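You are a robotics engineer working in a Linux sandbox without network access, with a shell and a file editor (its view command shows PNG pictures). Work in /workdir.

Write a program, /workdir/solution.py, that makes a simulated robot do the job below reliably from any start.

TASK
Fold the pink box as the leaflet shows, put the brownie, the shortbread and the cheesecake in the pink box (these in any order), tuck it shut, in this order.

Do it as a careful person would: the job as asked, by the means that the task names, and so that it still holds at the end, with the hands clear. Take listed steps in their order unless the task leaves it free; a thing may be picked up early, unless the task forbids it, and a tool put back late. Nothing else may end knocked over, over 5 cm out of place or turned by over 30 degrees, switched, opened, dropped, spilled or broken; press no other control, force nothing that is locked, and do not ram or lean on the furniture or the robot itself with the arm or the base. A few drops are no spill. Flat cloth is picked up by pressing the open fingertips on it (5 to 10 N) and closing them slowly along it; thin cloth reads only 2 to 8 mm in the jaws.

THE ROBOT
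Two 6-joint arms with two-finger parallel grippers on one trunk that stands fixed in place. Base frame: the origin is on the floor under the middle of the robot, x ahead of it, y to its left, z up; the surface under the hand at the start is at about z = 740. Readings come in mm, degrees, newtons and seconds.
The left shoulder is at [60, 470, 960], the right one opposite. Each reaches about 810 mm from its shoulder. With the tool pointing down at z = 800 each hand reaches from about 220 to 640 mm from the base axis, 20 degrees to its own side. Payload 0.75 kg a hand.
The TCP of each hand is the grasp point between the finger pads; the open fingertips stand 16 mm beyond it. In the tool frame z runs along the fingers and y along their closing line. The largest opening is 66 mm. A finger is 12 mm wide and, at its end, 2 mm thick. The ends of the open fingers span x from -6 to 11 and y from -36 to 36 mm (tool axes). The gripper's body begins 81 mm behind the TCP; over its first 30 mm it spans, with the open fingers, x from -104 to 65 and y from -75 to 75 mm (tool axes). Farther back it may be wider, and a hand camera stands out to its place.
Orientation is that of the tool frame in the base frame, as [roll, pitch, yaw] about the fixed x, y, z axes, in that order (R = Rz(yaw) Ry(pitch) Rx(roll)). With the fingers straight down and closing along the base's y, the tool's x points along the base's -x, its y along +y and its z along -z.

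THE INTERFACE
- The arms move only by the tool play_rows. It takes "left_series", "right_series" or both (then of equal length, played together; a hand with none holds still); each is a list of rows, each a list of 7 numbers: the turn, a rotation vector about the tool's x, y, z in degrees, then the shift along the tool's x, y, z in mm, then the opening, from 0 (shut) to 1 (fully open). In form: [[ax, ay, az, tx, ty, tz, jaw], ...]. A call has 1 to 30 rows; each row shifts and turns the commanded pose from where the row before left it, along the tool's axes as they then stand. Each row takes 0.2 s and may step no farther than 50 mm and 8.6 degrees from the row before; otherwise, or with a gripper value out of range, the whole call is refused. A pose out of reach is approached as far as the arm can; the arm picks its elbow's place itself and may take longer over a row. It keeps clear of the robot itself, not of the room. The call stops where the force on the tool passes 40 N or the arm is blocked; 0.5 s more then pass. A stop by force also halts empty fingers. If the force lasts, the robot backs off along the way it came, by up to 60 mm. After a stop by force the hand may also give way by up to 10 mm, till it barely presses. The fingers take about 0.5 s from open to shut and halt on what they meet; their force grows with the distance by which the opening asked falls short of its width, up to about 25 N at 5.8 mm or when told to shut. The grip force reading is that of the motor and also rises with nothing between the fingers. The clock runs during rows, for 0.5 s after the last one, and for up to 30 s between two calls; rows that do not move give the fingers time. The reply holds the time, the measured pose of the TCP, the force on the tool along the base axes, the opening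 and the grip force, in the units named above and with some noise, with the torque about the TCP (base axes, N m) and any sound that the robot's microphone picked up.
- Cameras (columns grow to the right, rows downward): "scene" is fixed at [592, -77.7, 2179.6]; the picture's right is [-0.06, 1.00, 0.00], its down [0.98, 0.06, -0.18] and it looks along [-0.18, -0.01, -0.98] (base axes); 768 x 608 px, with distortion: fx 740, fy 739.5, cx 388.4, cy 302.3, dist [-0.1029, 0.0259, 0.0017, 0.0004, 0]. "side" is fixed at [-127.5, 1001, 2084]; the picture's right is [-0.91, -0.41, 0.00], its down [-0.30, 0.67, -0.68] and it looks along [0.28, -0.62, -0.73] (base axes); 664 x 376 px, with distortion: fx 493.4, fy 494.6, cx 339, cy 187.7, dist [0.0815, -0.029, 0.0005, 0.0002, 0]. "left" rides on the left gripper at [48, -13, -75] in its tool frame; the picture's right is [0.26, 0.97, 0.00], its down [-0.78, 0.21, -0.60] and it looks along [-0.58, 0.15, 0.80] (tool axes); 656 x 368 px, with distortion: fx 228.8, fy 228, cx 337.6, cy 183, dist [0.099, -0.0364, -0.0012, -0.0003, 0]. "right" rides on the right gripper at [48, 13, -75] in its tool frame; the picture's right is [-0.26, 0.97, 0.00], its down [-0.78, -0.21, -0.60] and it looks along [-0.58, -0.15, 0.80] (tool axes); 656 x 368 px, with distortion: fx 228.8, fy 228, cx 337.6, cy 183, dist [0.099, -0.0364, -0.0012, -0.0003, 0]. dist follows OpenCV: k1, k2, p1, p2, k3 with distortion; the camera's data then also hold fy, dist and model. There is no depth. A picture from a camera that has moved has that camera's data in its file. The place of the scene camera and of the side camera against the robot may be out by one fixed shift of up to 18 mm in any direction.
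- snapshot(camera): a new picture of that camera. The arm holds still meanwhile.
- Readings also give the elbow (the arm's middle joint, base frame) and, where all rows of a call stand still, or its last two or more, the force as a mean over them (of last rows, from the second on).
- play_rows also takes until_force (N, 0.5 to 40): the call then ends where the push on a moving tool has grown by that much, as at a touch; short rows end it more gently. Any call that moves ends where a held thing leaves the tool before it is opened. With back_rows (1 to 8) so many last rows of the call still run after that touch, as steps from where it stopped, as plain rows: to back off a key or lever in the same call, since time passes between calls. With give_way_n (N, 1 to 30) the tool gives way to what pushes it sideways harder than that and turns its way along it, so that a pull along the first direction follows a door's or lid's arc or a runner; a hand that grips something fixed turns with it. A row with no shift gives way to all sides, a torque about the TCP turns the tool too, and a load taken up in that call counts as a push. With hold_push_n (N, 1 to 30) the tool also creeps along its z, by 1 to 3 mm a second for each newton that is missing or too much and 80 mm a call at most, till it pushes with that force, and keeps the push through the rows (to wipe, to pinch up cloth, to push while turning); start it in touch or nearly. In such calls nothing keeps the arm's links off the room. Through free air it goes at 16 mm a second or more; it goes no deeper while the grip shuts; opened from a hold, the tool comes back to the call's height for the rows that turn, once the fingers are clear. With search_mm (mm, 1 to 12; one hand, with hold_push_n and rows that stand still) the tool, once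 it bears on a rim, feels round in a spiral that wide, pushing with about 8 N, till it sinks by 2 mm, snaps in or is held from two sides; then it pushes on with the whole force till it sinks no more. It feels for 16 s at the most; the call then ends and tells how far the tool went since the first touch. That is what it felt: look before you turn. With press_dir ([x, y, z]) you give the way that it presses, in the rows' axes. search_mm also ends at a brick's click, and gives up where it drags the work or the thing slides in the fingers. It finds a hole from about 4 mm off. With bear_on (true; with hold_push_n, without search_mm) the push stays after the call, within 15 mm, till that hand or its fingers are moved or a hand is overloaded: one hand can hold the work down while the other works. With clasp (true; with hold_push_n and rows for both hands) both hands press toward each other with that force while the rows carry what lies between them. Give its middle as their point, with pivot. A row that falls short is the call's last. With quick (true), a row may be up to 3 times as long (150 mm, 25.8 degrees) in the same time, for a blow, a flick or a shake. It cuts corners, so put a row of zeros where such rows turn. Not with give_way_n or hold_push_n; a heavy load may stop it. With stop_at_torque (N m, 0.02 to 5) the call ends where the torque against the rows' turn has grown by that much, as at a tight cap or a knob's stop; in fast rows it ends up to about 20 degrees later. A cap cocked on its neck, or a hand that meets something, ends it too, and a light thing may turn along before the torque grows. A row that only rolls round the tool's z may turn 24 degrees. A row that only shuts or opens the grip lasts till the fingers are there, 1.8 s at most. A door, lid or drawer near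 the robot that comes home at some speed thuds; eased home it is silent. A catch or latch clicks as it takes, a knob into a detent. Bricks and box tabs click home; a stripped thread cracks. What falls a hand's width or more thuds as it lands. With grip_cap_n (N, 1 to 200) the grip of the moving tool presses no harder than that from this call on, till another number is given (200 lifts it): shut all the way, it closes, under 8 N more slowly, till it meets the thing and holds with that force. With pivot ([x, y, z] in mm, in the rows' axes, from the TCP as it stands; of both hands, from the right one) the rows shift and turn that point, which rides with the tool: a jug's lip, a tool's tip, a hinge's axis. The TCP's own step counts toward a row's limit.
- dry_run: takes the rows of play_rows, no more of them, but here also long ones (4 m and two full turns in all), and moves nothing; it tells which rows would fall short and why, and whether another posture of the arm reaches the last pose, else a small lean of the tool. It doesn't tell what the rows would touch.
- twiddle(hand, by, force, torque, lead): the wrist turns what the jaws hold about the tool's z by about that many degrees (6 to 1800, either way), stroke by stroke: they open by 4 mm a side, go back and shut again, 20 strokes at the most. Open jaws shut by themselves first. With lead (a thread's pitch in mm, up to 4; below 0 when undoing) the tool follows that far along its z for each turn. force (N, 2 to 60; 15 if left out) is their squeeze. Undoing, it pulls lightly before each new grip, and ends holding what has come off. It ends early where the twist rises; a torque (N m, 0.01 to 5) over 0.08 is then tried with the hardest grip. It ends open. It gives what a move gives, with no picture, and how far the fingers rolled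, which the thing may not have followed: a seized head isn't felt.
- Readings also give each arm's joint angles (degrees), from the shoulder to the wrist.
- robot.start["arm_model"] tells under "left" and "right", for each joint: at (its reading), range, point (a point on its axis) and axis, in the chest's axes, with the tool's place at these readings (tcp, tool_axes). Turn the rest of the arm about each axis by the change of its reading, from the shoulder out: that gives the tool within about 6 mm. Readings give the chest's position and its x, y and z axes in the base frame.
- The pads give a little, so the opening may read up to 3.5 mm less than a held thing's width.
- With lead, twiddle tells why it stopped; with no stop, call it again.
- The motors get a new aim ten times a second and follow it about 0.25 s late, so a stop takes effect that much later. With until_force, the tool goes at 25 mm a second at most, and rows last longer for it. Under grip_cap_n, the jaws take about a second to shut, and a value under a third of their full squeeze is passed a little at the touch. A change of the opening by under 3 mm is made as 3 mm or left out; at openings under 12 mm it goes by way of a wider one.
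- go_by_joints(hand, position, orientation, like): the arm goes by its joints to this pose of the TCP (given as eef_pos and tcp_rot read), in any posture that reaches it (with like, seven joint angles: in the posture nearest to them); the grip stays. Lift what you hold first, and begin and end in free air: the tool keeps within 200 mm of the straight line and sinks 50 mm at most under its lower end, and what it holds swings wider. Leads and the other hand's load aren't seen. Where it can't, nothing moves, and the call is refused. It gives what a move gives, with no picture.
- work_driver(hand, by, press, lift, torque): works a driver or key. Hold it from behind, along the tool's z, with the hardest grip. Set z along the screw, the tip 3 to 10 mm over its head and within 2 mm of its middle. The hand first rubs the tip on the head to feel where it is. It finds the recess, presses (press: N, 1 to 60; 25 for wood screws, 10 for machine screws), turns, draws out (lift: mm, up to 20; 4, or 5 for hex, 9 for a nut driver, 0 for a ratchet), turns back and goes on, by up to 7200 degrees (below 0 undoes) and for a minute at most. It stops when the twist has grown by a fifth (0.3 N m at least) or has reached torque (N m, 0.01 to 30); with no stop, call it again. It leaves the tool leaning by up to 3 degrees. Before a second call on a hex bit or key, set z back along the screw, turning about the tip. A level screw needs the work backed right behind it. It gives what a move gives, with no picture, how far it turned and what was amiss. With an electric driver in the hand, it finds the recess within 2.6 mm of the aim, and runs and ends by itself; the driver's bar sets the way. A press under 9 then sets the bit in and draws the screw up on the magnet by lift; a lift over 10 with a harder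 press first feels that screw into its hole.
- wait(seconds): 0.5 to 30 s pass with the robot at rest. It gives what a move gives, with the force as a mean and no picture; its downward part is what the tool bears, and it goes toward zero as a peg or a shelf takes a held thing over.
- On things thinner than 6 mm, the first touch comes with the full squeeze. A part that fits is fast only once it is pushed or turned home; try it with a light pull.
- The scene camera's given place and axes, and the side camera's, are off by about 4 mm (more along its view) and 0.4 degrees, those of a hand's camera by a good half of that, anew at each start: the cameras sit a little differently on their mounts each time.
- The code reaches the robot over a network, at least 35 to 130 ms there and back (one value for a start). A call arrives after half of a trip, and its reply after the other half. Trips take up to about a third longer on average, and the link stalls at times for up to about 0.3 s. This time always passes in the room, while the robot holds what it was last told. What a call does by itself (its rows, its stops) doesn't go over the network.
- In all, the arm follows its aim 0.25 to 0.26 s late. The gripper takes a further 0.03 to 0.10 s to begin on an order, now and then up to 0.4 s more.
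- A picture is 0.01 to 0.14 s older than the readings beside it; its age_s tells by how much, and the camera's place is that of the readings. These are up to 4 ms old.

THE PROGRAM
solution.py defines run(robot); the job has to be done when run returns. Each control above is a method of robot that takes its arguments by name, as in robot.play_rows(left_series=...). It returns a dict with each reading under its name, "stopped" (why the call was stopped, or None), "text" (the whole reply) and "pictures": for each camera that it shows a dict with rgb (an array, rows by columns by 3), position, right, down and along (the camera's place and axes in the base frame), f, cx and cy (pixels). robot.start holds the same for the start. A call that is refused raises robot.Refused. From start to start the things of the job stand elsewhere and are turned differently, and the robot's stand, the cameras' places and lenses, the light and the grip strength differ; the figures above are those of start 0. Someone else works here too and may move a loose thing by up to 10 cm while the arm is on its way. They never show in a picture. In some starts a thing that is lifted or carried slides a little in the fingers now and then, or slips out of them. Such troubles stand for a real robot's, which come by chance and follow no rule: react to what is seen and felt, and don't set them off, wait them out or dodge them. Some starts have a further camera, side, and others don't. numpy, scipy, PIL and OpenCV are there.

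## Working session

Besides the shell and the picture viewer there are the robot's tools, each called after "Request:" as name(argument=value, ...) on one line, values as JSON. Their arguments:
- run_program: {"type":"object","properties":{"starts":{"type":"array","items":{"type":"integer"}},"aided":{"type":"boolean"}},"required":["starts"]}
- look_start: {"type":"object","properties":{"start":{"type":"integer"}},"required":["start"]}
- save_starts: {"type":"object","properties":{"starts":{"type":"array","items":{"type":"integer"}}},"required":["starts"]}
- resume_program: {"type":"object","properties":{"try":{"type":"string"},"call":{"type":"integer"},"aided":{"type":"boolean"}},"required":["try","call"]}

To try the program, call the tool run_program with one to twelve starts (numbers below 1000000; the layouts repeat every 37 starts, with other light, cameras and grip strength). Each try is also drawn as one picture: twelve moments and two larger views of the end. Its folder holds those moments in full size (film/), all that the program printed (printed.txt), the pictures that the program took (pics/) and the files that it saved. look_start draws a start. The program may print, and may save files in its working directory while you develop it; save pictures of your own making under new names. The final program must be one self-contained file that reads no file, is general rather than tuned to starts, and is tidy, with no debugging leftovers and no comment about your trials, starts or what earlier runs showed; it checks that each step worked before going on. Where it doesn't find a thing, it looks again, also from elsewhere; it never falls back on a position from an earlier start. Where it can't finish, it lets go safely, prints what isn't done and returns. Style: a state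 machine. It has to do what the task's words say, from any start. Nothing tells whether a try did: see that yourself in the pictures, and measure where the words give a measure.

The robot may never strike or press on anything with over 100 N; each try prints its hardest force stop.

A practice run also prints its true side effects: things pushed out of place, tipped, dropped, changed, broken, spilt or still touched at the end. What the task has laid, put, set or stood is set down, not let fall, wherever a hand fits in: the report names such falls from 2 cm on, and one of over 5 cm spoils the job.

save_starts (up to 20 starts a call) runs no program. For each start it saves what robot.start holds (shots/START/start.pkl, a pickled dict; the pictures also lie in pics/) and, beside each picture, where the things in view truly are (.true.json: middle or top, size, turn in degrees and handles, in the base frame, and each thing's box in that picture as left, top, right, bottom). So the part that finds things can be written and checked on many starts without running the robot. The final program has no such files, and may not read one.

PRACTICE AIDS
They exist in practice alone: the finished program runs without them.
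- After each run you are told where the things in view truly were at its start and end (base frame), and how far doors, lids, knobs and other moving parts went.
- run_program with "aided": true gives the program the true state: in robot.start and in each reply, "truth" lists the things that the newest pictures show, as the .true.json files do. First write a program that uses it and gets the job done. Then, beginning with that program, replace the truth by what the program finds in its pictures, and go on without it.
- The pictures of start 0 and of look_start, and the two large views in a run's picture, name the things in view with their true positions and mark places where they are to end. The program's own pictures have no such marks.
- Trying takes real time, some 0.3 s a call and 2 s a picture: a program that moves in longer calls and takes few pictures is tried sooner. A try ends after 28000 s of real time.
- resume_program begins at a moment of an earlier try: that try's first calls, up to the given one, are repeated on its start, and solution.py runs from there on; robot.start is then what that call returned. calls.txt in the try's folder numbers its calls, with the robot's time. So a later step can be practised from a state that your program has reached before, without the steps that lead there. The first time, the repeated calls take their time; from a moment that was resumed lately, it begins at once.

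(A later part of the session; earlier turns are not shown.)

Request:
run_program(starts=[235,237,238,239,240,241,243,245,246,248,251,253])

```text
start 235: the program ran to its end; ended at 2809 s after 1085 calls; force stops 0; side effects: none; picture: runs/106_start235/film.png
truly, at the start (base frame, mm): pink box middle [459.0, -42.0, 741.0], turned 170.0 degrees; brownie middle [465.0, 293.0, 751.0], turned 30.0 degrees; pink box inside top [459.0, -44.0, 743.0], turned 170.0 degrees; shortbread middle [652.0, 140.0, 749.0], turned 83.0 degrees; cheesecake middle [331.0, 176.0, 751.0], turned 175.0 degrees; pink box right back ear middle [322.0, -141.0, 741.0], turned to 0.0 degrees (shut 90.0, open 0.0); pink box right side middle [344.0, -21.0, 741.0], turned to 0.0 degrees (shut 90.0, open 0.0); pink box back wall middle [437.0, -162.0, 741.0], turned to -0.0 degrees (shut 90.0, open 0.0); pink box right lid wing middle [310.0, -261.0, 741.0], turned to 0.0 degrees (shut 90.0, open 0.0); pink box right front ear middle [367.0, 99.0, 741.0], turned to -0.0 degrees (shut 90.0, open 0.0); pink box lid middle [416.0, -278.0, 741.0], turned to 0.0 degrees (shut 90.0, open 0.0); pink box inner wall middle [492.0, 134.0, 741.0], turned to 0.0 degrees (shut 90.0, open 0.0); pink box wall top middle [487.0, 106.0, 741.0], turned to -0.0 degrees (shut 90.0, open 0.0); pink box front wall middle [482.0, 78.0, 741.0], turned to -0.0 degrees (shut 90.0, open 0.0); pink box left back ear middle [552.0, -183.0, 741.0], turned to 0.0 degrees (shut 90.0, open 0.0); pink box left side middle [575.0, -64.0, 741.0], turned to 0.0 degrees (shut 90.0, open 0.0)
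truly, at the end (base frame, mm): pink box middle [365.0, 28.0, 741.0], turned -179.0 degrees; brownie middle [357.0, 0.0, 754.0], turned 91.0 degrees; pink box inside top [365.0, 26.0, 743.0], turned -179.0 degrees; shortbread middle [328.0, 63.0, 752.0], turned -179.0 degrees; cheesecake middle [404.0, 64.0, 754.0], turned 1.0 degrees; pink box wall top middle [364.0, 122.0, 793.0], turned to 89.5 degrees (shut 90.0, open 0.0); pink box right front ear middle [301.0, 121.0, 767.0], turned to 89.6 degrees (shut 90.0, open 0.0); pink box front wall middle [364.0, 125.0, 767.0], turned to 89.4 degrees (shut 90.0, open 0.0)
truly, parts that move: pink box right back ear turns from 90 (shut) to 0 (open) degrees: 0 at the start, -4.2 to 152.4 on the way, 89.4 at the end; pink box right side turns from 90 (shut) to 0 (open) degrees: 0 at the start, 0 to 137.4 on the way, 89.4 at the end; pink box back wall turns from 90 (shut) to 0 (open) degrees: -0 at the start, -1 to 90.5 on the way, 87 at the end; pink box right lid wing turns from 90 (shut) to 0 (open) degrees: 0 at the start, 0 to 160.3 on the way, 94.8 at the end; pink box right front ear turns from 90 (shut) to 0 (open) degrees: -0 at the start, -4.1 to 140.7 on the way, 89.6 at the end; pink box lid turns from 90 (shut) to 0 (open) degrees: 0 at the start, -1.6 to 93.6 on the way, 93.6 at the end; pink box inner wall turns from 90 (shut) to 0 (open) degrees: 0 at the start, 0 to 127.4 on the way, 89.7 at the end; pink box wall top turns from 90 (shut) to 0 (open) degrees: -0 at the start, -0 to 93.7 on the way, 89.5 at the end
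Done: survey the table
Done: calibrate the arms
Done: set the cakes aside
Done: lay the blank straight
Done: raise the far side
Done: raise the near side
Done: turn in the far back ear
Done: turn in the near back ear
Done: turn in the near front ear
Done: turn in the far front ear
Done: raise the inner wall
Done: lock the front wall
Done: press its rim level
Done: raise the far wing
Done: raise the flap
Done: raise the near wing
Done: square the near back ear
Done: square the far back ear
Done: raise the back wall
Done: put in the cheesecake
Done: put in the shortbread
Trouble (put in the brownie): the brownie is no longer there
Done: put in the brownie
Done: tuck the box shut

start 237: the program ran to its end; ended at 2740 s after 1061 calls; force stops 1, the hardest at 40 N; side effects: none; picture: runs/106_start237/film.png
truly, at the start (base frame, mm): pink box middle [431.0, -188.0, 741.0], turned -178.0 degrees; brownie middle [577.0, 93.0, 751.0], turned -35.0 degrees; pink box inside top [431.0, -190.0, 743.0], turned -178.0 degrees; shortbread middle [484.0, 121.0, 749.0], turned -127.0 degrees; cheesecake middle [659.0, 113.0, 751.0], turned 102.0 degrees; pink box right side middle [314.0, -192.0, 741.0], turned to 0.0 degrees (shut 90.0, open 0.0); pink box right front ear middle [311.0, -69.0, 741.0], turned to -0.0 degrees (shut 90.0, open 0.0); pink box front wall middle [427.0, -66.0, 741.0], turned to -0.0 degrees (shut 90.0, open 0.0); pink box wall top middle [427.0, -37.0, 741.0], turned to -0.0 degrees (shut 90.0, open 0.0); pink box inner wall middle [426.0, -9.0, 741.0], turned to 0.0 degrees (shut 90.0, open 0.0); pink box right back ear middle [318.0, -314.0, 741.0], turned to 0.0 degrees (shut 90.0, open 0.0); pink box back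 wall middle [435.0, -310.0, 741.0], turned to -0.0 degrees (shut 90.0, open 0.0); pink box left side middle [548.0, -185.0, 741.0], turned to 0.0 degrees (shut 90.0, open 0.0); pink box left front ear middle [544.0, -62.0, 741.0], turned to -0.0 degrees (shut 90.0, open 0.0); pink box left back ear middle [552.0, -306.0, 741.0], turned to 0.0 degrees (shut 90.0, open 0.0); pink box right lid wing middle [332.0, -434.0, 741.0], turned to 0.0 degrees (shut 90.0, open 0.0)
truly, at the end (base frame, mm): pink box middle [366.0, 28.0, 741.0], turned -180.0 degrees; brownie middle [359.0, -3.0, 754.0], turned 0.0 degrees; pink box inside top [366.0, 27.0, 743.0], turned -180.0 degrees; shortbread middle [330.0, 65.0, 752.0], turned 0.0 degrees; cheesecake middle [408.0, 62.0, 754.0], turned 180.0 degrees; pink box wall top middle [366.0, 122.0, 793.0], turned to 89.9 degrees (shut 90.0, open 0.0); pink box right front ear middle [303.0, 122.0, 767.0], turned to 89.6 degrees (shut 90.0, open 0.0); pink box front wall middle [366.0, 125.0, 767.0], turned to 89.4 degrees (shut 90.0, open 0.0); pink box lid flap middle [366.0, 113.0, 777.0], turned to 88.5 degrees (shut 90.0, open 0.0); pink box inner wall middle [366.0, 118.0, 767.0], turned to 89.3 degrees (shut 90.0, open 0.0)
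truly, parts that move: pink box right side turns from 90 (shut) to 0 (open) degrees: 0 at the start, 0 to 138.6 on the way, 89.2 at the end; pink box right front ear turns from 90 (shut) to 0 (open) degrees: -0 at the start, -5.9 to 138.1 on the way, 89.6 at the end; pink box front wall turns from 90 (shut) to 0 (open) degrees: -0 at the start, -1 to 90.5 on the way, 89.4 at the end; pink box wall top turns from 90 (shut) to 0 (open) degrees: -0 at the start, -1 to 93.8 on the way, 89.9 at the end; pink box inner wall turns from 90 (shut) to 0 (open) degrees: 0 at the start, 0 to 125.1 on the way, 89.3 at the end; pink box right back ear turns from 90 (shut) to 0 (open) degrees: 0 at the start, -6.1 to 150.7 on the way, 89.4 at the end; pink box back wall turns from 90 (shut) to 0 (open) degrees: -0 at the start, -1 to 90.5 on the way, 87.4 at the end; pink box left side turns from 90 (shut) to 0 (open) degrees: 0 at the start, 0 to 137.8 on the way, 89.2 at the end
Done: survey the table
Done: calibrate the arms
Done: set the cakes aside
Done: lay the blank straight
Done: raise the far side
Done: raise the near side
Done: turn in the far back ear
Done: turn in the near back ear
Done: turn in the near front ear
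Done: turn in the far front ear
Done: raise the inner wall
Done: lock the front wall
Done: press its rim level
Done: raise the far wing
Done: raise the flap
Trouble (raise the near wing): stopped in row 4 (right hand): the force on the tool passed its limit at 40 N (the readings are from after the stop)
Done: raise the near wing
Done: square the near back ear
Done: square the far back ear
Done: raise the back wall
Done: put in the cheesecake
Done: put in the shortbread
Done: put in the brownie
Done: tuck the box shut

start 238: the program ran to its end; ended at 2880 s after 1151 calls; force stops 0; side effects: none; picture: runs/106_start238/film.png
truly, at the start (base frame, mm): pink box middle [363.0, -134.0, 741.0], turned 146.0 degrees; brownie middle [313.0, 125.0, 751.0], turned 6.0 degrees; pink box inside top [362.0, -135.0, 743.0], turned 146.0 degrees; shortbread middle [378.0, 209.0, 749.0], turned -156.0 degrees; cheesecake middle [615.0, 99.0, 751.0], turned 53.0 degrees; pink box right side middle [266.0, -68.0, 741.0], turned to 0.0 degrees (shut 90.0, open 0.0); pink box front wall middle [431.0, -32.0, 741.0], turned to -0.0 degrees (shut 90.0, open 0.0); pink box back wall middle [294.0, -235.0, 741.0], turned to -0.0 degrees (shut 90.0, open 0.0); pink box right front ear middle [334.0, 33.0, 741.0], turned to -0.0 degrees (shut 90.0, open 0.0); pink box wall top middle [447.0, -8.0, 741.0], turned to -0.0 degrees (shut 90.0, open 0.0); pink box right back ear middle [198.0, -169.0, 741.0], turned to 0.0 degrees (shut 90.0, open 0.0); pink box left side middle [460.0, -199.0, 741.0], turned to 0.0 degrees (shut 90.0, open 0.0); pink box inner wall middle [463.0, 15.0, 741.0], turned to -0.0 degrees (shut 90.0, open 0.0); pink box left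 front ear middle [528.0, -98.0, 741.0], turned to -0.0 degrees (shut 90.0, open 0.0); pink box left back ear middle [392.0, -300.0, 741.0], turned to 0.0 degrees (shut 90.0, open 0.0); pink box lid middle [229.0, -332.0, 741.0], turned to -0.0 degrees (shut 90.0, open 0.0)
truly, at the end (base frame, mm): pink box middle [371.0, 21.0, 741.0], turned 177.0 degrees; brownie middle [361.0, -8.0, 754.0], turned 88.0 degrees; pink box inside top [370.0, 20.0, 743.0], turned 177.0 degrees; shortbread middle [334.0, 59.0, 752.0], turned -2.0 degrees; cheesecake middle [412.0, 57.0, 754.0], turned 177.0 degrees; pink box wall top middle [375.0, 115.0, 793.0], turned to 90.0 degrees (shut 90.0, open 0.0); brass vane wheel middle [624.0, 680.0, 805.0], turned -90.0 degrees; pink box front wall middle [375.0, 118.0, 767.0], turned to 89.4 degrees (shut 90.0, open 0.0)
truly, parts that move: pink box right side turns from 90 (shut) to 0 (open) degrees: 0 at the start, 0 to 138.7 on the way, 89.4 at the end; pink box front wall turns from 90 (shut) to 0 (open) degrees: -0 at the start, -1 to 90.5 on the way, 89.4 at the end; pink box back wall turns from 90 (shut) to 0 (open) degrees: -0 at the start, -0.9 to 90.5 on the way, 87.2 at the end; pink box right front ear turns from 90 (shut) to 0 (open) degrees: -0 at the start, -6.2 to 140.2 on the way, 89.6 at the end; pink box wall top turns from 90 (shut) to 0 (open) degrees: -0 at the start, -0 to 93.9 on the way, 90 at the end; pink box right back ear turns from 90 (shut) to 0 (open) degrees: 0 at the start, -6.4 to 150 on the way, 89.4 at the end; pink box left side turns from 90 (shut) to 0 (open) degrees: 0 at the start, 0 to 137.4 on the way, 89.4 at the end; pink box inner wall turns from 90 (shut) to 0 (open) degrees: -0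 at the start, -0.2 to 124.9 on the way, 89.2 at the end
Done: survey the table
Done: calibrate the arms
Done: set the cakes aside
Done: lay the blank straight
Done: raise the far side
Done: raise the near side
Done: turn in the far back ear
Done: turn in the near back ear
Done: turn in the near front ear
Done: turn in the far front ear
Done: raise the inner wall
Done: lock the front wall
Done: press its rim level
Trouble (raise the far wing): the far wing slipped out of the pinch
Done: raise the far wing
Done: raise the flap
Done: raise the near wing
Done: square the near back ear
Done: square the far back ear
Done: raise the back wall
Done: put in the cheesecake
Done: put in the shortbread
Done: put in the brownie
Done: tuck the box shut

start 239: the program ran to its end; ended at 14 s after 26 calls; force stops 0; side effects: none; picture: runs/106_start239/film.png
truly, at the start (base frame, mm): pink box middle [436.0, -129.0, 741.0], turned 143.0 degrees; brownie middle [329.0, 134.0, 751.0], turned -77.0 degrees; pink box inside top [435.0, -131.0, 743.0], turned 143.0 degrees; shortbread middle [440.0, 207.0, 749.0], turned -77.0 degrees; cheesecake middle [616.0, 141.0, 751.0], turned -109.0 degrees; pink box right side middle [342.0, -59.0, 741.0], turned to 0.0 degrees (shut 90.0, open 0.0); pink box right back ear middle [269.0, -157.0, 741.0], turned to 0.0 degrees (shut 90.0, open 0.0); pink box right front ear middle [416.0, 39.0, 741.0], turned to -0.0 degrees (shut 90.0, open 0.0); pink box back wall middle [363.0, -227.0, 741.0], turned to -0.0 degrees (shut 90.0, open 0.0); pink box front wall middle [509.0, -32.0, 741.0], turned to -0.0 degrees (shut 90.0, open 0.0); pink box wall top middle [527.0, -8.0, 741.0], turned to -0.0 degrees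 (shut 90.0, open 0.0); pink box right lid wing middle [205.0, -260.0, 741.0], turned to 0.0 degrees (shut 90.0, open 0.0); pink box left side middle [530.0, -200.0, 741.0], turned to 0.0 degrees (shut 90.0, open 0.0); pink box lid middle [293.0, -321.0, 741.0], turned to 0.0 degrees (shut 90.0, open 0.0); pink box inner wall middle [544.0, 14.0, 741.0], turned to -0.0 degrees (shut 90.0, open 0.0); pink box left back ear middle [457.0, -297.0, 741.0], turned to 0.0 degrees (shut 90.0, open 0.0)
truly, at the end (base frame, mm): pink box middle [436.0, -129.0, 741.0], turned 143.0 degrees; brownie middle [329.0, 134.0, 751.0], turned -77.0 degrees; pink box inside top [435.0, -131.0, 743.0], turned 143.0 degrees; shortbread middle [440.0, 207.0, 749.0], turned -77.0 degrees; cheesecake middle [616.0, 141.0, 751.0], turned -109.0 degrees; pink box lid flap middle [225.0, -411.0, 741.0], turned to 0.0 degrees (shut 90.0, open 0.0); pink box left lid wing middle [376.0, -388.0, 741.0], turned to 0.0 degrees (shut 90.0, open 0.0); pink box lid middle [293.0, -321.0, 741.0], turned to 0.0 degrees (shut 90.0, open 0.0); pink box right lid wing middle [205.0, -260.0, 741.0], turned to 0.0 degrees (shut 90.0, open 0.0); pink box left back ear middle [457.0, -297.0, 741.0], turned to 0.0 degrees (shut 90.0, open 0.0); pink box back wall middle [363.0, -227.0, 741.0], turned to -0.0 degrees (shut 90.0, open 0.0); pink box right back ear middle [269.0, -157.0, 741.0], turned to 0.0 degrees (shut 90.0, open 0.0)
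truly, parts that move: pink box right side turns from 90 (shut) to 0 (open) degrees: 0 at the start, 0 to 0 on the way, 0 at the end; pink box right back ear turns from 90 (shut) to 0 (open) degrees: 0 at the start, 0 to 0 on the way, 0 at the end; pink box right front ear turns from 90 (shut) to 0 (open) degrees: -0 at the start, -0 to -0 on the way, -0 at the end; pink box back wall turns from 90 (shut) to 0 (open) degrees: -0 at the start, -0 to -0 on the way, -0 at the end; pink box front wall turns from 90 (shut) to 0 (open) degrees: -0 at the start, -0 to -0 on the way, -0 at the end; pink box wall top turns from 90 (shut) to 0 (open) degrees: -0 at the start, -0 to -0 on the way, -0 at the end; pink box right lid wing turns from 90 (shut) to 0 (open) degrees: 0 at the start, 0 to 0 on the way, 0 at the end; pink box left side turns from 90 (shut) to 0 (open) degrees: 0 at the start, 0 to 0 on the way, 0 at the end
Trouble (survey the table): the box is not in sight
Trouble (survey the table): the box is not in sight
Trouble (survey the table): the box is not in sight
Trouble (survey the table): the box is not in sight
Trouble (survey the table): the box is not in sight
Trouble (survey the table): the box is not in sight
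Trouble (survey the table): the box is not in sight
Trouble (survey the table): the box is not in sight
Trouble (survey the table): the box is not in sight
Trouble (survey the table): the box is not in sight
Trouble (survey the table): the box is not in sight
Trouble (survey the table): the box is not in sight
Trouble (survey the table): the box is not in sight
Trouble (survey the table): the box is not in sight
Trouble (survey the table): the box is not in sight
Trouble (survey the table): the box is not in sight
Trouble (survey the table): the box is not in sight
Trouble (survey the table): the box is not in sight
Trouble (survey the table): the box is not in sight
Trouble (survey the table): the box is not in sight
Trouble (survey the table): the box is not in sight
Trouble (survey the table): the box is not in sight
Trouble (survey the table): the box is not in sight
Trouble (survey the table): the box is not in sight
Not done: survey the table, calibrate the arms, set the cakes aside, lay the blank straight, raise the far side, raise the near side, turn in the far back ear, turn in the near back ear, turn in the near front ear, turn in the far front ear, raise the inner wall, lock the front wall, press its rim level, raise the far wing, raise the flap, raise the near wing, square the near back ear, square the far back ear, raise the back wall, put in the cheesecake, put in the shortbread, put in the brownie, tuck the box shut

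start 240: the program ran to its end; ended at 2730 s after 1021 calls; force stops 0; side effects: none; picture: runs/106_start240/film.png
truly, at the start (base frame, mm): pink box middle [335.0, -12.0, 741.0], turned -178.0 degrees; brownie middle [355.0, 224.0, 751.0], turned -164.0 degrees; pink box inside top [335.0, -14.0, 743.0], turned -178.0 degrees; shortbread middle [318.0, 339.0, 749.0], turned 163.0 degrees; cheesecake middle [488.0, 273.0, 751.0], turned -134.0 degrees; pink box back wall middle [339.0, -135.0, 741.0], turned to -0.0 degrees (shut 90.0, open 0.0); pink box left side middle [452.0, -8.0, 741.0], turned to 0.0 degrees (shut 90.0, open 0.0); pink box right side middle [218.0, -16.0, 741.0], turned to 0.0 degrees (shut 90.0, open 0.0); pink box left back ear middle [456.0, -130.0, 741.0], turned to 0.0 degrees (shut 90.0, open 0.0); pink box front wall middle [331.0, 110.0, 741.0], turned to -0.0 degrees (shut 90.0, open 0.0); pink box right back ear middle [222.0, -138.0, 741.0], turned to 0.0 degrees (shut 90.0, open 0.0); pink box wall top middle [330.0, 139.0, 741.0], turned to -0.0 degrees (shut 90.0, open 0.0); pink box left front ear middle [447.0, 114.0, 741.0], turned to -0.0 degrees (shut 90.0, open 0.0); pink box right front ear middle [214.0, 106.0, 741.0], turned to -0.0 degrees (shut 90.0, open 0.0); pink box inner wall middle [329.0, 167.0, 741.0], turned to 0.0 degrees (shut 90.0, open 0.0); pink box lid middle [343.0, -251.0, 741.0], turned to 0.0 degrees (shut 90.0, open 0.0)
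truly, at the end (base frame, mm): pink box middle [371.0, 23.0, 741.0], turned 178.0 degrees; brownie middle [361.0, -7.0, 754.0], turned -92.0 degrees; pink box inside top [371.0, 21.0, 743.0], turned 178.0 degrees; cheesecake middle [413.0, 55.0, 754.0], turned -2.0 degrees; pink box wall top middle [374.0, 116.0, 793.0], turned to 89.9 degrees (shut 90.0, open 0.0); pink box right front ear middle [311.0, 118.0, 767.0], turned to 89.6 degrees (shut 90.0, open 0.0); pink box front wall middle [374.0, 120.0, 767.0], turned to 89.4 degrees (shut 90.0, open 0.0)
truly, parts that move: pink box back wall turns from 90 (shut) to 0 (open) degrees: -0 at the start, -1.6 to 90.5 on the way, 87 at the end; pink box left side turns from 90 (shut) to 0 (open) degrees: 0 at the start, 0 to 136.5 on the way, 89.7 at the end; pink box right side turns from 90 (shut) to 0 (open) degrees: 0 at the start, 0 to 137.6 on the way, 89.3 at the end; pink box left back ear turns from 90 (shut) to 0 (open) degrees: 0 at the start, -3 to 154.8 on the way, 89.4 at the end; pink box front wall turns from 90 (shut) to 0 (open) degrees: -0 at the start, -0.2 to 90.6 on the way, 89.4 at the end; pink box right back ear turns from 90 (shut) to 0 (open) degrees: 0 at the start, -4.6 to 151.2 on the way, 89.4 at the end; pink box wall top turns from 90 (shut) to 0 (open) degrees: -0 at the start, -0 to 93.9 on the way, 89.9 at the end; pink box left front ear turns from 90 (shut) to 0 (open) degrees: -0 at the start, -2.9 to 138.9 on the way, 89.6 at the end
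Done: survey the table
Done: calibrate the arms
Done: set the cakes aside
Done: lay the blank straight
Done: raise the far side
Done: raise the near side
Done: turn in the far back ear
Done: turn in the near back ear
Done: turn in the near front ear
Done: turn in the far front ear
Done: raise the inner wall
Done: lock the front wall
Done: press its rim level
Done: raise the far wing
Done: raise the flap
Done: raise the near wing
Done: square the near back ear
Done: square the far back ear
Done: raise the back wall
Done: put in the cheesecake
Done: put in the shortbread
Done: put in the brownie
Done: tuck the box shut

start 241: the program ran to its end; ended at 2850 s after 1099 calls; force stops 0; side effects: none; picture: runs/106_start241/film.png
truly, at the start (base frame, mm): pink box middle [428.0, -98.0, 741.0], turned 160.0 degrees; brownie middle [341.0, 161.0, 751.0], turned -139.0 degrees; pink box inside top [428.0, -99.0, 743.0], turned 160.0 degrees; shortbread middle [436.0, 242.0, 749.0], turned -33.0 degrees; cheesecake middle [550.0, 225.0, 751.0], turned 126.0 degrees; pink box right side middle [318.0, -57.0, 741.0], turned to 0.0 degrees (shut 90.0, open 0.0); pink box right front ear middle [361.0, 58.0, 741.0], turned to -0.0 degrees (shut 90.0, open 0.0); pink box right back ear middle [276.0, -171.0, 741.0], turned to 0.0 degrees (shut 90.0, open 0.0); pink box inner wall middle [491.0, 71.0, 741.0], turned to 0.0 degrees (shut 90.0, open 0.0); pink box wall top middle [481.0, 44.0, 741.0], turned to -0.0 degrees (shut 90.0, open 0.0); pink box front wall middle [471.0, 17.0, 741.0], turned to -0.0 degrees (shut 90.0, open 0.0); pink box back wall middle [385.0, -212.0, 741.0], turned to -0.0 degrees (shut 90.0, open 0.0); pink box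 right lid wing middle [243.0, -288.0, 741.0], turned to 0.0 degrees (shut 90.0, open 0.0); pink box left side middle [538.0, -139.0, 741.0], turned to 0.0 degrees (shut 90.0, open 0.0); pink box lid middle [345.0, -322.0, 741.0], turned to 0.0 degrees (shut 90.0, open 0.0); pink box left front ear middle [581.0, -24.0, 741.0], turned to -0.0 degrees (shut 90.0, open 0.0)
truly, at the end (base frame, mm): pink box middle [367.0, 22.0, 741.0], turned 179.0 degrees; brownie middle [361.0, -7.0, 754.0], turned -91.0 degrees; pink box inside top [367.0, 21.0, 743.0], turned 179.0 degrees; shortbread middle [331.0, 58.0, 752.0], turned -1.0 degrees; cheesecake middle [405.0, 59.0, 754.0], turned 179.0 degrees; pink box wall top middle [368.0, 116.0, 793.0], turned to 87.3 degrees (shut 90.0, open 0.0); pink box right front ear middle [305.0, 117.0, 767.0], turned to 89.6 degrees (shut 90.0, open 0.0); pink box front wall middle [368.0, 119.0, 767.0], turned to 89.4 degrees (shut 90.0, open 0.0)
truly, parts that move: pink box right side turns from 90 (shut) to 0 (open) degrees: 0 at the start, 0 to 139.1 on the way, 89.2 at the end; pink box right front ear turns from 90 (shut) to 0 (open) degrees: -0 at the start, -6.8 to 140.6 on the way, 89.6 at the end; pink box right back ear turns from 90 (shut) to 0 (open) degrees: 0 at the start, -6.8 to 148.6 on the way, 89.4 at the end; pink box inner wall turns from 90 (shut) to 0 (open) degrees: 0 at the start, 0 to 126.9 on the way, 91.9 at the end; pink box wall top turns from 90 (shut) to 0 (open) degrees: -0 at the start, -0 to 93.9 on the way, 87.3 at the end; pink box front wall turns from 90 (shut) to 0 (open) degrees: -0 at the start, -0.2 to 90.6 on the way, 89.4 at the end; pink box back wall turns from 90 (shut) to 0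 (open) degrees: -0 at the start, -0.9 to 90.5 on the way, 87 at the end; pink box right lid wing turns from 90 (shut) to 0 (open) degrees: 0 at the start, 0 to 155.4 on the way, 92.5 at the end
Done: survey the table
Done: calibrate the arms
Done: set the cakes aside
Done: lay the blank straight
Done: raise the far side
Done: raise the near side
Done: turn in the far back ear
Done: turn in the near back ear
Done: turn in the near front ear
Done: turn in the far front ear
Done: raise the inner wall
Done: lock the front wall
Done: press its rim level
Done: raise the far wing
Done: raise the flap
Done: raise the near wing
Done: square the near back ear
Done: square the far back ear
Done: raise the back wall
Trouble (put in the cheesecake): the cheesecake is no longer there
Done: put in the cheesecake
Done: put in the shortbread
Done: put in the brownie
Done: tuck the box shut

start 243: the program ran to its end; ended at 2783 s after 1042 calls; force stops 1, the hardest at 40 N; side effects: none; picture: runs/106_start243/film.png
truly, at the start (base frame, mm): pink box middle [341.0, -211.0, 741.0], turned -174.0 degrees; brownie middle [301.0, 158.0, 751.0], turned -27.0 degrees; pink box inside top [341.0, -213.0, 743.0], turned -174.0 degrees; shortbread middle [457.0, 109.0, 749.0], turned -127.0 degrees; cheesecake middle [294.0, 50.0, 751.0], turned 129.0 degrees; pink box left side middle [458.0, -199.0, 741.0], turned to 0.0 degrees (shut 90.0, open 0.0); pink box front wall middle [329.0, -89.0, 741.0], turned to -0.0 degrees (shut 90.0, open 0.0); pink box back wall middle [353.0, -333.0, 741.0], turned to -0.0 degrees (shut 90.0, open 0.0); pink box right side middle [225.0, -223.0, 741.0], turned to 0.0 degrees (shut 90.0, open 0.0); pink box wall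 top middle [326.0, -61.0, 741.0], turned to -0.0 degrees (shut 90.0, open 0.0); pink box left front ear middle [446.0, -78.0, 741.0], turned to -0.0 degrees (shut 90.0, open 0.0); pink box left back ear middle [470.0, -321.0, 741.0], turned to 0.0 degrees (shut 90.0, open 0.0); pink box inner wall middle [323.0, -32.0, 741.0], turned to 0.0 degrees (shut 90.0, open 0.0); pink box right front ear middle [213.0, -101.0, 741.0], turned to -0.0 degrees (shut 90.0, open 0.0); pink box right back ear middle [237.0, -344.0, 741.0], turned to 0.0 degrees (shut 90.0, open 0.0); pink box lid middle [365.0, -449.0, 741.0], turned to 0.0 degrees (shut 90.0, open 0.0)
truly, at the end (base frame, mm): pink box middle [365.0, 26.0, 741.0], turned 178.0 degrees; brownie middle [357.0, -3.0, 754.0], turned -2.0 degrees; pink box inside top [365.0, 24.0, 743.0], turned 178.0 degrees; shortbread middle [328.0, 60.0, 752.0], turned -2.0 degrees; cheesecake middle [410.0, 58.0, 754.0], turned 179.0 degrees; brass vane wheel middle [624.0, 630.0, 805.0], turned -90.0 degrees; pink box wall top middle [368.0, 119.0, 793.0], turned to 90.1 degrees (shut 90.0, open 0.0); pink box right front ear middle [306.0, 121.0, 767.0], turned to 89.6 degrees (shut 90.0, open 0.0); pink box front wall middle [368.0, 123.0, 767.0], turned to 89.4 degrees (shut 90.0, open 0.0); steel bell bracket middle [509.0, 750.0, 779.0], turned -90.0 degrees; pink box inner wall middle [368.0, 115.0, 767.0], turned to 89.1 degrees (shut 90.0, open 0.0)
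truly, parts that move: pink box left side turns from 90 (shut) to 0 (open) degrees: 0 at the start, 0 to 138 on the way, 89.6 at the end; pink box front wall turns from 90 (shut) to 0 (open) degrees: -0 at the start, -0.3 to 90.5 on the way, 89.4 at the end; pink box back wall turns from 90 (shut) to 0 (open) degrees: -0 at the start, -1.1 to 90.5 on the way, 87.7 at the end; pink box right side turns from 90 (shut) to 0 (open) degrees: 0 at the start, 0 to 137.3 on the way, 89.6 at the end; pink box wall top turns from 90 (shut) to 0 (open) degrees: -0 at the start, -0 to 93.9 on the way, 90.1 at the end; pink box left front ear turns from 90 (shut) to 0 (open) degrees: -0 at the start, -5 to 141.4 on the way, 89.6 at the end; pink box left back ear turns from 90 (shut) to 0 (open) degrees: 0 at the start, -5.2 to 153.1 on the way, 89.5 at the end; pink box inner wall turns from 90 (shut) to 0 (open) degrees: 0 at the start, 0 to 123.5 on the way, 89.1 at the end
Done: survey the table
Done: calibrate the arms
Done: set the cakes aside
Done: lay the blank straight
Done: raise the far side
Done: raise the near side
Done: turn in the far back ear
Done: turn in the near back ear
Done: turn in the near front ear
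Done: turn in the far front ear
Done: raise the inner wall
Done: lock the front wall
Done: press its rim level
Done: raise the far wing
Done: raise the flap
Trouble (raise the near wing): stopped in row 4 (right hand): the force on the tool passed its limit at 40 N (the readings are from after the stop)
Done: raise the near wing
Done: square the near back ear
Done: square the far back ear
Done: raise the back wall
Done: put in the cheesecake
Done: put in the shortbread
Done: put in the brownie
Done: tuck the box shut

start 245: the program ran to its end; ended at 2624 s after 999 calls; force stops 0; side effects: none; picture: runs/106_start245/film.png
truly, at the start (base frame, mm): pink box middle [396.0, -62.0, 741.0], turned 178.0 degrees; brownie middle [436.0, 206.0, 751.0], turned -148.0 degrees; pink box inside top [396.0, -64.0, 743.0], turned 178.0 degrees; shortbread middle [308.0, 267.0, 749.0], turned -5.0 degrees; cheesecake middle [529.0, 270.0, 751.0], turned 179.0 degrees; pink box right side middle [279.0, -57.0, 741.0], turned to 0.0 degrees (shut 90.0, open 0.0); pink box front wall middle [401.0, 60.0, 741.0], turned to -0.0 degrees (shut 90.0, open 0.0); pink box right front ear middle [284.0, 65.0, 741.0], turned to -0.0 degrees (shut 90.0, open 0.0); pink box wall top middle [402.0, 89.0, 741.0], turned to -0.0 degrees (shut 90.0, open 0.0); pink box back wall middle [391.0, -184.0, 741.0], turned to -0.0 degrees (shut 90.0, open 0.0); pink box right back ear middle [274.0, -179.0, 741.0], turned to 0.0 degrees (shut 90.0, open 0.0); pink box left side middle [513.0, -67.0, 741.0], turned to 0.0 degrees (shut 90.0, open 0.0); pink box inner wall middle [404.0, 117.0, 741.0], turned to 0.0 degrees (shut 90.0, open 0.0); pink box left front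 ear middle [518.0, 55.0, 741.0], turned to -0.0 degrees (shut 90.0, open 0.0); pink box left back ear middle [508.0, -189.0, 741.0], turned to 0.0 degrees (shut 90.0, open 0.0); pink box lid middle [386.0, -301.0, 741.0], turned to 0.0 degrees (shut 90.0, open 0.0)
truly, at the end (base frame, mm): pink box middle [369.0, 26.0, 741.0], turned 180.0 degrees; brownie middle [363.0, -3.0, 754.0], turned -90.0 degrees; pink box inside top [369.0, 24.0, 743.0], turned 180.0 degrees; shortbread middle [332.0, 61.0, 752.0], turned -1.0 degrees; cheesecake middle [411.0, 57.0, 754.0], turned 180.0 degrees; pink box wall top middle [369.0, 119.0, 793.0], turned to 89.3 degrees (shut 90.0, open 0.0); pink box right front ear middle [307.0, 119.0, 767.0], turned to 89.6 degrees (shut 90.0, open 0.0); pink box front wall middle [369.0, 123.0, 767.0], turned to 89.4 degrees (shut 90.0, open 0.0); pink box inner wall middle [369.0, 116.0, 767.0], turned to 89.9 degrees (shut 90.0, open 0.0); pink box lid flap middle [369.0, 111.0, 771.0], turned to 87.2 degrees (shut 90.0, open 0.0)
truly, parts that move: pink box right side turns from 90 (shut) to 0 (open) degrees: 0 at the start, 0 to 137.2 on the way, 89.3 at the end; pink box front wall turns from 90 (shut) to 0 (open) degrees: -0 at the start, -0.2 to 90.5 on the way, 89.4 at the end; pink box right front ear turns from 90 (shut) to 0 (open) degrees: -0 at the start, -3.7 to 141 on the way, 89.6 at the end; pink box wall top turns from 90 (shut) to 0 (open) degrees: -0 at the start, -0 to 94 on the way, 89.3 at the end; pink box back wall turns from 90 (shut) to 0 (open) degrees: -0 at the start, -1.7 to 90.5 on the way, 87 at the end; pink box right back ear turns from 90 (shut) to 0 (open) degrees: 0 at the start, -3.9 to 149.6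 on the way, 89.4 at the end; pink box left side turns from 90 (shut) to 0 (open) degrees: 0 at the start, 0 to 136.7 on the way, 89.3 at the end; pink box inner wall turns from 90 (shut) to 0 (open) degrees: 0 at the start, 0 to 124.5 on the way, 89.9 at the end
Done: survey the table
Done: calibrate the arms
Done: set the cakes aside
Done: lay the blank straight
Done: raise the far side
Done: raise the near side
Done: turn in the far back ear
Done: turn in the near back ear
Done: turn in the near front ear
Done: turn in the far front ear
Done: raise the inner wall
Done: lock the front wall
Done: press its rim level
Done: raise the far wing
Done: raise the flap
Done: raise the near wing
Done: square the near back ear
Done: square the far back ear
Done: raise the back wall
Done: put in the cheesecake
Done: put in the shortbread
Done: put in the brownie
Done: tuck the box shut

start 246: the program ran to its end; ended at 2987 s after 1154 calls; force stops 0; side effects: none; picture: runs/106_start246/film.png
truly, at the start (base frame, mm): pink box middle [457.0, -237.0, 741.0], turned -144.0 degrees; brownie middle [321.0, 41.0, 751.0], turned 72.0 degrees; pink box inside top [458.0, -239.0, 743.0], turned -144.0 degrees; shortbread middle [521.0, 11.0, 749.0], turned 103.0 degrees; cheesecake middle [510.0, 158.0, 751.0], turned -140.0 degrees; pink box inner wall middle [350.0, -93.0, 741.0], turned to 0.0 degrees (shut 90.0, open 0.0); pink box wall top middle [367.0, -116.0, 741.0], turned to -0.0 degrees (shut 90.0, open 0.0); pink box left front ear middle [478.0, -69.0, 741.0], turned to -0.0 degrees (shut 90.0, open 0.0); pink box front wall middle [384.0, -139.0, 741.0], turned to -0.0 degrees (shut 90.0, open 0.0); pink box right side middle [362.0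, -307.0, 741.0], turned to 0.0 degrees (shut 90.0, open 0.0); pink box right front ear middle [290.0, -208.0, 741.0], turned to -0.0 degrees (shut 90.0, open 0.0); pink box right back ear middle [435.0, -405.0, 741.0], turned to 0.0 degrees (shut 90.0, open 0.0); pink box back wall middle [529.0, -336.0, 741.0], turned to -0.0 degrees (shut 90.0, open 0.0); pink box left side middle [551.0, -168.0, 741.0], turned to 0.0 degrees (shut 90.0, open 0.0); pink box right lid wing middle [514.0, -496.0, 741.0], turned to 0.0 degrees (shut 90.0, open 0.0); pink box left back ear middle [623.0, -266.0, 741.0], turned to 0.0 degrees (shut 90.0, open 0.0)
truly, at the end (base frame, mm): pink box middle [367.0, 12.0, 741.0], turned 177.0 degrees; brownie middle [358.0, -19.0, 754.0], turned 87.0 degrees; pink box inside top [367.0, 11.0, 743.0], turned 177.0 degrees; shortbread middle [331.0, 49.0, 752.0], turned 176.0 degrees; cheesecake middle [407.0, 44.0, 754.0], turned -3.0 degrees; steel bell bracket middle [509.0, 700.0, 779.0], turned -90.0 degrees; brass vane wheel middle [624.0, 580.0, 805.0], turned -90.0 degrees; pink box wall top middle [372.0, 106.0, 793.0], turned to 89.6 degrees (shut 90.0, open 0.0); chime parts board middle [586.0, 635.0, 786.0], turned -90.0 degrees; pink box right front ear middle [309.0, 109.0, 767.0], turned to 89.6 degrees (shut 90.0, open 0.0); pink box front wall middle [372.0, 109.0, 767.0], turned to 89.4 degrees (shut 90.0, open 0.0)
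truly, parts that move: pink box inner wall turns from 90 (shut) to 0 (open) degrees: 0 at the start, 0 to 128.1 on the way, 89.6 at the end; pink box wall top turns from 90 (shut) to 0 (open) degrees: -0 at the start, -0 to 92.3 on the way, 89.6 at the end; pink box left front ear turns from 90 (shut) to 0 (open) degrees: -0 at the start, -5.1 to 133.9 on the way, 89.6 at the end; pink box front wall turns from 90 (shut) to 0 (open) degrees: -0 at the start, -0.2 to 90.8 on the way, 89.4 at the end; pink box right side turns from 90 (shut) to 0 (open) degrees: 0 at the start, 0 to 137.4 on the way, 89.2 at the end; pink box right front ear turns from 90 (shut) to 0 (open) degrees: -0 at the start, -4.1 to 136.4 on the way, 89.6 at the end; pink box right back ear turns from 90 (shut) to 0 (open) degrees: 0 at the start, -4.3 to 152 on the way, 89.4 at the end; pink box back wall turns from 90 (shut) to 0 (open) degrees: -0 at the start, -0.9 to 90.5 on the way, 87.4 at the end
Done: survey the table
Done: calibrate the arms
Done: set the cakes aside
Done: lay the blank straight
Done: raise the far side
Done: raise the near side
Done: turn in the far back ear
Done: turn in the near back ear
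Done: turn in the near front ear
Done: turn in the far front ear
Done: raise the inner wall
Done: lock the front wall
Done: press its rim level
Trouble (raise the far wing): the far wing slipped out of the pinch
Trouble (raise the far wing): the far wing slipped out of the pinch
Done: raise the far wing
Done: raise the flap
Done: raise the near wing
Done: square the near back ear
Done: square the far back ear
Done: raise the back wall
Done: put in the cheesecake
Done: put in the shortbread
Done: put in the brownie
Done: tuck the box shut

start 248: the program ran to its end; ended at 3013 s after 1120 calls; force stops 0; side effects: none; picture: runs/106_start248/film.png
truly, at the start (base frame, mm): pink box middle [472.0, -159.0, 741.0], turned 155.0 degrees; brownie middle [412.0, 64.0, 751.0], turned -141.0 degrees; pink box inside top [471.0, -160.0, 743.0], turned 155.0 degrees; shortbread middle [429.0, 194.0, 749.0], turned -169.0 degrees; cheesecake middle [283.0, 24.0, 751.0], turned 68.0 degrees; pink box right back ear middle [314.0, -219.0, 741.0], turned to 0.0 degrees (shut 90.0, open 0.0); pink box back wall middle [419.0, -269.0, 741.0], turned to -0.0 degrees (shut 90.0, open 0.0); pink box right side middle [366.0, -108.0, 741.0], turned to 0.0 degrees (shut 90.0, open 0.0); pink box right lid wing middle [271.0, -332.0, 741.0], turned to 0.0 degrees (shut 90.0, open 0.0); pink box lid middle [369.0, -375.0, 741.0], turned to 0.0 degrees (shut 90.0, open 0.0); pink box left back ear middle [525.0, -319.0, 741.0], turned to 0.0 degrees (shut 90.0, open 0.0); pink box left side middle [578.0, -209.0, 741.0], turned to 0.0 degrees (shut 90.0, open 0.0); pink box right front ear middle [418.0, 2.0, 741.0], turned to -0.0 degrees (shut 90.0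, open 0.0); pink box front wall middle [524.0, -48.0, 741.0], turned to -0.0 degrees (shut 90.0, open 0.0); pink box left lid wing middle [465.0, -424.0, 741.0], turned to 0.0 degrees (shut 90.0, open 0.0); pink box wall top middle [537.0, -22.0, 741.0], turned to -0.0 degrees (shut 90.0, open 0.0)
truly, at the end (base frame, mm): pink box middle [366.0, 31.0, 741.0], turned 178.0 degrees; brownie middle [355.0, 5.0, 754.0], turned -92.0 degrees; pink box inside top [366.0, 29.0, 743.0], turned 178.0 degrees; shortbread middle [329.0, 67.0, 752.0], turned -3.0 degrees; cheesecake middle [409.0, 63.0, 754.0], turned 178.0 degrees; brass vane wheel middle [624.0, 630.0, 805.0], turned -90.0 degrees; pink box wall top middle [369.0, 124.0, 793.0], turned to 87.7 degrees (shut 90.0, open 0.0); pink box right front ear middle [307.0, 127.0, 767.0], turned to 89.6 degrees (shut 90.0, open 0.0); steel bell bracket middle [509.0, 750.0, 779.0], turned -90.0 degrees; pink box front wall middle [370.0, 128.0, 767.0], turned to 89.4 degrees (shut 90.0, open 0.0); pink box inner wall middle [369.0, 121.0, 768.0], turned to 91.5 degrees (shut 90.0, open 0.0); pink box lid flap middle [369.0, 116.0, 771.0], turned to 87.1 degrees (shut 90.0, open 0.0)
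truly, parts that move: pink box right back ear turns from 90 (shut) to 0 (open) degrees: 0 at the start, -3.9 to 150.5 on the way, 89.4 at the end; pink box back wall turns from 90 (shut) to 0 (open) degrees: -0 at the start, -1.5 to 90.5 on the way, 86.9 at the end; pink box right side turns from 90 (shut) to 0 (open) degrees: 0 at the start, 0 to 137.2 on the way, 89.3 at the end; pink box right lid wing turns from 90 (shut) to 0 (open) degrees: 0 at the start, 0 to 159.7 on the way, 94.7 at the end; pink box lid turns from 90 (shut) to 0 (open) degrees: 0 at the start, -1.5 to 92.6 on the way, 92.6 at the end; pink box left back ear turns from 90 (shut) to 0 (open) degrees: 0 at the start, -3.5 to 150.9 on the way, 89.4 at the end; pink box left side turns from 90 (shut) to 0 (open) degrees: 0 at the start, 0 to 136.9 on the way, 89.3 at the end; pink box right front ear turns from 90 (shut) to 0 (open) degrees: -0 at the start, -3.8 to 138.5 on the way, 89.6 at the end
Done: survey the table
Done: calibrate the arms
Done: set the cakes aside
Done: lay the blank straight
Done: raise the far side
Done: raise the near side
Done: turn in the far back ear
Done: turn in the near back ear
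Done: turn in the near front ear
Done: turn in the far front ear
Done: raise the inner wall
Trouble (lock the front wall): the inner wall did not roll over
Done: lock the front wall
Done: press its rim level
Done: raise the far wing
Done: raise the flap
Done: raise the near wing
Done: square the near back ear
Done: square the far back ear
Done: raise the back wall
Done: put in the cheesecake
Done: put in the shortbread
Done: put in the brownie
Done: tuck the box shut

start 251: the program ran to its end; ended at 2635 s after 1008 calls; force stops 0; side effects: none; picture: runs/106_start251/film.png
truly, at the start (base frame, mm): pink box middle [464.0, -276.0, 741.0], turned 171.0 degrees; brownie middle [357.0, 201.0, 751.0], turned 121.0 degrees; pink box inside top [463.0, -278.0, 743.0], turned 171.0 degrees; shortbread middle [317.0, 85.0, 749.0], turned 93.0 degrees; cheesecake middle [463.0, 9.0, 751.0], turned -135.0 degrees; pink box back wall middle [444.0, -397.0, 741.0], turned to -0.0 degrees (shut 90.0, open 0.0); pink box right side middle [348.0, -257.0, 741.0], turned to 0.0 degrees (shut 90.0, open 0.0); pink box right back ear middle [328.0, -377.0, 741.0], turned to 0.0 degrees (shut 90.0, open 0.0); pink box left side middle [579.0, -295.0, 741.0], turned to 0.0 degrees (shut 90.0, open 0.0); pink box left back ear middle [559.0, -415.0, 741.0], turned to 0.0 degrees (shut 90.0, open 0.0); pink box front wall middle [484.0, -155.0, 741.0], turned to -0.0 degrees (shut 90.0, open 0.0); pink box lid middle [425.0, -512.0, 741.0], turned to 0.0 degrees (shut 90.0, open 0.0); pink box wall top middle [488.0, -127.0, 741.0], turned to -0.0 degrees (shut 90.0, open 0.0); pink box right front ear middle [368.0, -136.0, 741.0], turned to -0.0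 degrees (shut 90.0, open 0.0); pink box right lid wing middle [318.0, -498.0, 741.0], turned to 0.0 degrees (shut 90.0, open 0.0); pink box left front ear middle [599.0, -174.0, 741.0], turned to -0.0 degrees (shut 90.0, open 0.0)
truly, at the end (base frame, mm): pink box middle [367.0, 41.0, 741.0], turned 178.0 degrees; brownie middle [358.0, 9.0, 754.0], turned -2.0 degrees; pink box inside top [367.0, 40.0, 743.0], turned 178.0 degrees; shortbread middle [329.0, 76.0, 752.0], turned 178.0 degrees; cheesecake middle [404.0, 74.0, 754.0], turned -2.0 degrees; pink box wall top middle [370.0, 135.0, 792.0], turned to 90.6 degrees (shut 90.0, open 0.0); pink box right front ear middle [307.0, 136.0, 767.0], turned to 89.6 degrees (shut 90.0, open 0.0); pink box front wall middle [370.0, 138.0, 767.0], turned to 89.4 degrees (shut 90.0, open 0.0); pink box inner wall middle [370.0, 131.0, 767.0], turned to 88.6 degrees (shut 90.0, open 0.0); pink box lid flap middle [369.0, 127.0, 769.0], turned to 86.9 degrees (shut 90.0, open 0.0); pink box left front ear middle [432.0, 133.0, 767.0], turned to 89.6 degrees (shut 90.0, open 0.0)
truly, parts that move: pink box back wall turns from 90 (shut) to 0 (open) degrees: -0 at the start, -0.8 to 90.5 on the way, 87.2 at the end; pink box right side turns from 90 (shut) to 0 (open) degrees: 0 at the start, 0 to 137.5 on the way, 89.3 at the end; pink box right back ear turns from 90 (shut) to 0 (open) degrees: 0 at the start, -4.5 to 152.9 on the way, 89.4 at the end; pink box left side turns from 90 (shut) to 0 (open) degrees: 0 at the start, 0 to 137.7 on the way, 89.7 at the end; pink box left back ear turns from 90 (shut) to 0 (open) degrees: 0 at the start, -4.8 to 156.7 on the way, 89.5 at the end; pink box front wall turns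 from 90 (shut) to 0 (open) degrees: -0 at the start, -0.2 to 90.6 on the way, 89.4 at the end; pink box lid turns from 90 (shut) to 0 (open) degrees: 0 at the start, -1.4 to 92.9 on the way, 92.9 at the end; pink box wall top turns from 90 (shut) to 0 (open) degrees: -0 at the start, -0 to 93.9 on the way, 90.6 at the end
Done: survey the table
Done: calibrate the arms
Done: set the cakes aside
Done: lay the blank straight
Done: raise the far side
Done: raise the near side
Done: turn in the far back ear
Done: turn in the near back ear
Done: turn in the near front ear
Done: turn in the far front ear
Done: raise the inner wall
Done: lock the front wall
Done: press its rim level
Done: raise the far wing
Done: raise the flap
Done: raise the near wing
Done: square the near back ear
Done: square the far back ear
Done: raise the back wall
Done: put in the cheesecake
Done: put in the shortbread
Done: put in the brownie
Done: tuck the box shut

start 253: the program ran to its end; ended at 2736 s after 1044 calls; force stops 0; side effects: none; picture: runs/106_start253/film.png
truly, at the start (base frame, mm): pink box middle [366.0, -135.0, 741.0], turned 146.0 degrees; brownie middle [333.0, 163.0, 751.0], turned -108.0 degrees; pink box inside top [365.0, -136.0, 743.0], turned 146.0 degrees; shortbread middle [327.0, 234.0, 749.0], turned 176.0 degrees; cheesecake middle [452.0, 332.0, 751.0], turned -147.0 degrees; pink box right side middle [269.0, -69.0, 741.0], turned to 0.0 degrees (shut 90.0, open 0.0); pink box right front ear middle [338.0, 32.0, 741.0], turned to -0.0 degrees (shut 90.0, open 0.0); pink box front wall middle [434.0, -34.0, 741.0], turned to -0.0 degrees (shut 90.0, open 0.0); pink box wall top middle [451.0, -10.0, 741.0], turned to -0.0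 degrees (shut 90.0, open 0.0); pink box inner wall middle [467.0, 14.0, 741.0], turned to 0.0 degrees (shut 90.0, open 0.0); pink box right back ear middle [201.0, -170.0, 741.0], turned to 0.0 degrees (shut 90.0, open 0.0); pink box back wall middle [298.0, -236.0, 741.0], turned to -0.0 degrees (shut 90.0, open 0.0); pink box left side middle [463.0, -200.0, 741.0], turned to -0.0 degrees (shut 90.0, open 0.0); pink box left front ear middle [532.0, -99.0, 741.0], turned to -0.0 degrees (shut 90.0, open 0.0); pink box left back ear middle [395.0, -301.0, 741.0], turned to 0.0 degrees (shut 90.0, open 0.0); pink box lid middle [232.0, -333.0, 741.0], turned to -0.0 degrees (shut 90.0, open 0.0)
truly, at the end (base frame, mm): pink box middle [362.0, 20.0, 741.0], turned 180.0 degrees; brownie middle [353.0, -10.0, 754.0], turned -90.0 degrees; pink box inside top [362.0, 19.0, 743.0], turned 180.0 degrees; shortbread middle [326.0, 54.0, 752.0], turned 180.0 degrees; cheesecake middle [400.0, 52.0, 754.0], turned -1.0 degrees; pink box wall top middle [362.0, 114.0, 792.0], turned to 91.3 degrees (shut 90.0, open 0.0); pink box right front ear middle [300.0, 114.0, 767.0], turned to 89.6 degrees (shut 90.0, open 0.0); pink box front wall middle [362.0, 117.0, 767.0], turned to 89.4 degrees (shut 90.0, open 0.0)
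truly, parts that move: pink box right side turns from 90 (shut) to 0 (open) degrees: 0 at the start, 0 to 138.5 on the way, 89.4 at the end; pink box right front ear turns from 90 (shut) to 0 (open) degrees: -0 at the start, -5.8 to 139.9 on the way, 89.6 at the end; pink box front wall turns from 90 (shut) to 0 (open) degrees: -0 at the start, -0.2 to 90.5 on the way, 89.4 at the end; pink box wall top turns from 90 (shut) to 0 (open) degrees: -0 at the start, -0 to 94 on the way, 91.3 at the end; pink box inner wall turns from 90 (shut) to 0 (open) degrees: 0 at the start, -0.1 to 124.8 on the way, 87.9 at the end; pink box right back ear turns from 90 (shut) to 0 (open) degrees: 0 at the start, -6 to 152.3 on the way, 89.4 at the end; pink box back wall turns from 90 (shut) to 0 (open) degrees: -0 at the start, -1 to 90.3 on the way, 87 at the end; pink box left side turns from 90 (shut) to 0 (open) degrees: -0 at the start, -0 to 137.6 on the way, 89.6 at the end
Done: survey the table
Done: calibrate the arms
Done: set the cakes aside
Done: lay the blank straight
Done: raise the far side
Done: raise the near side
Done: turn in the far back ear
Done: turn in the near back ear
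Done: turn in the near front ear
Done: turn in the far front ear
Done: raise the inner wall
Done: lock the front wall
Done: press its rim level
Done: raise the far wing
Done: raise the flap
Done: raise the near wing
Done: square the near back ear
Done: square the far back ear
Done: raise the back wall
Done: put in the cheesecake
Done: put in the shortbread
Done: put in the brownie
Done: tuck the box shut
```

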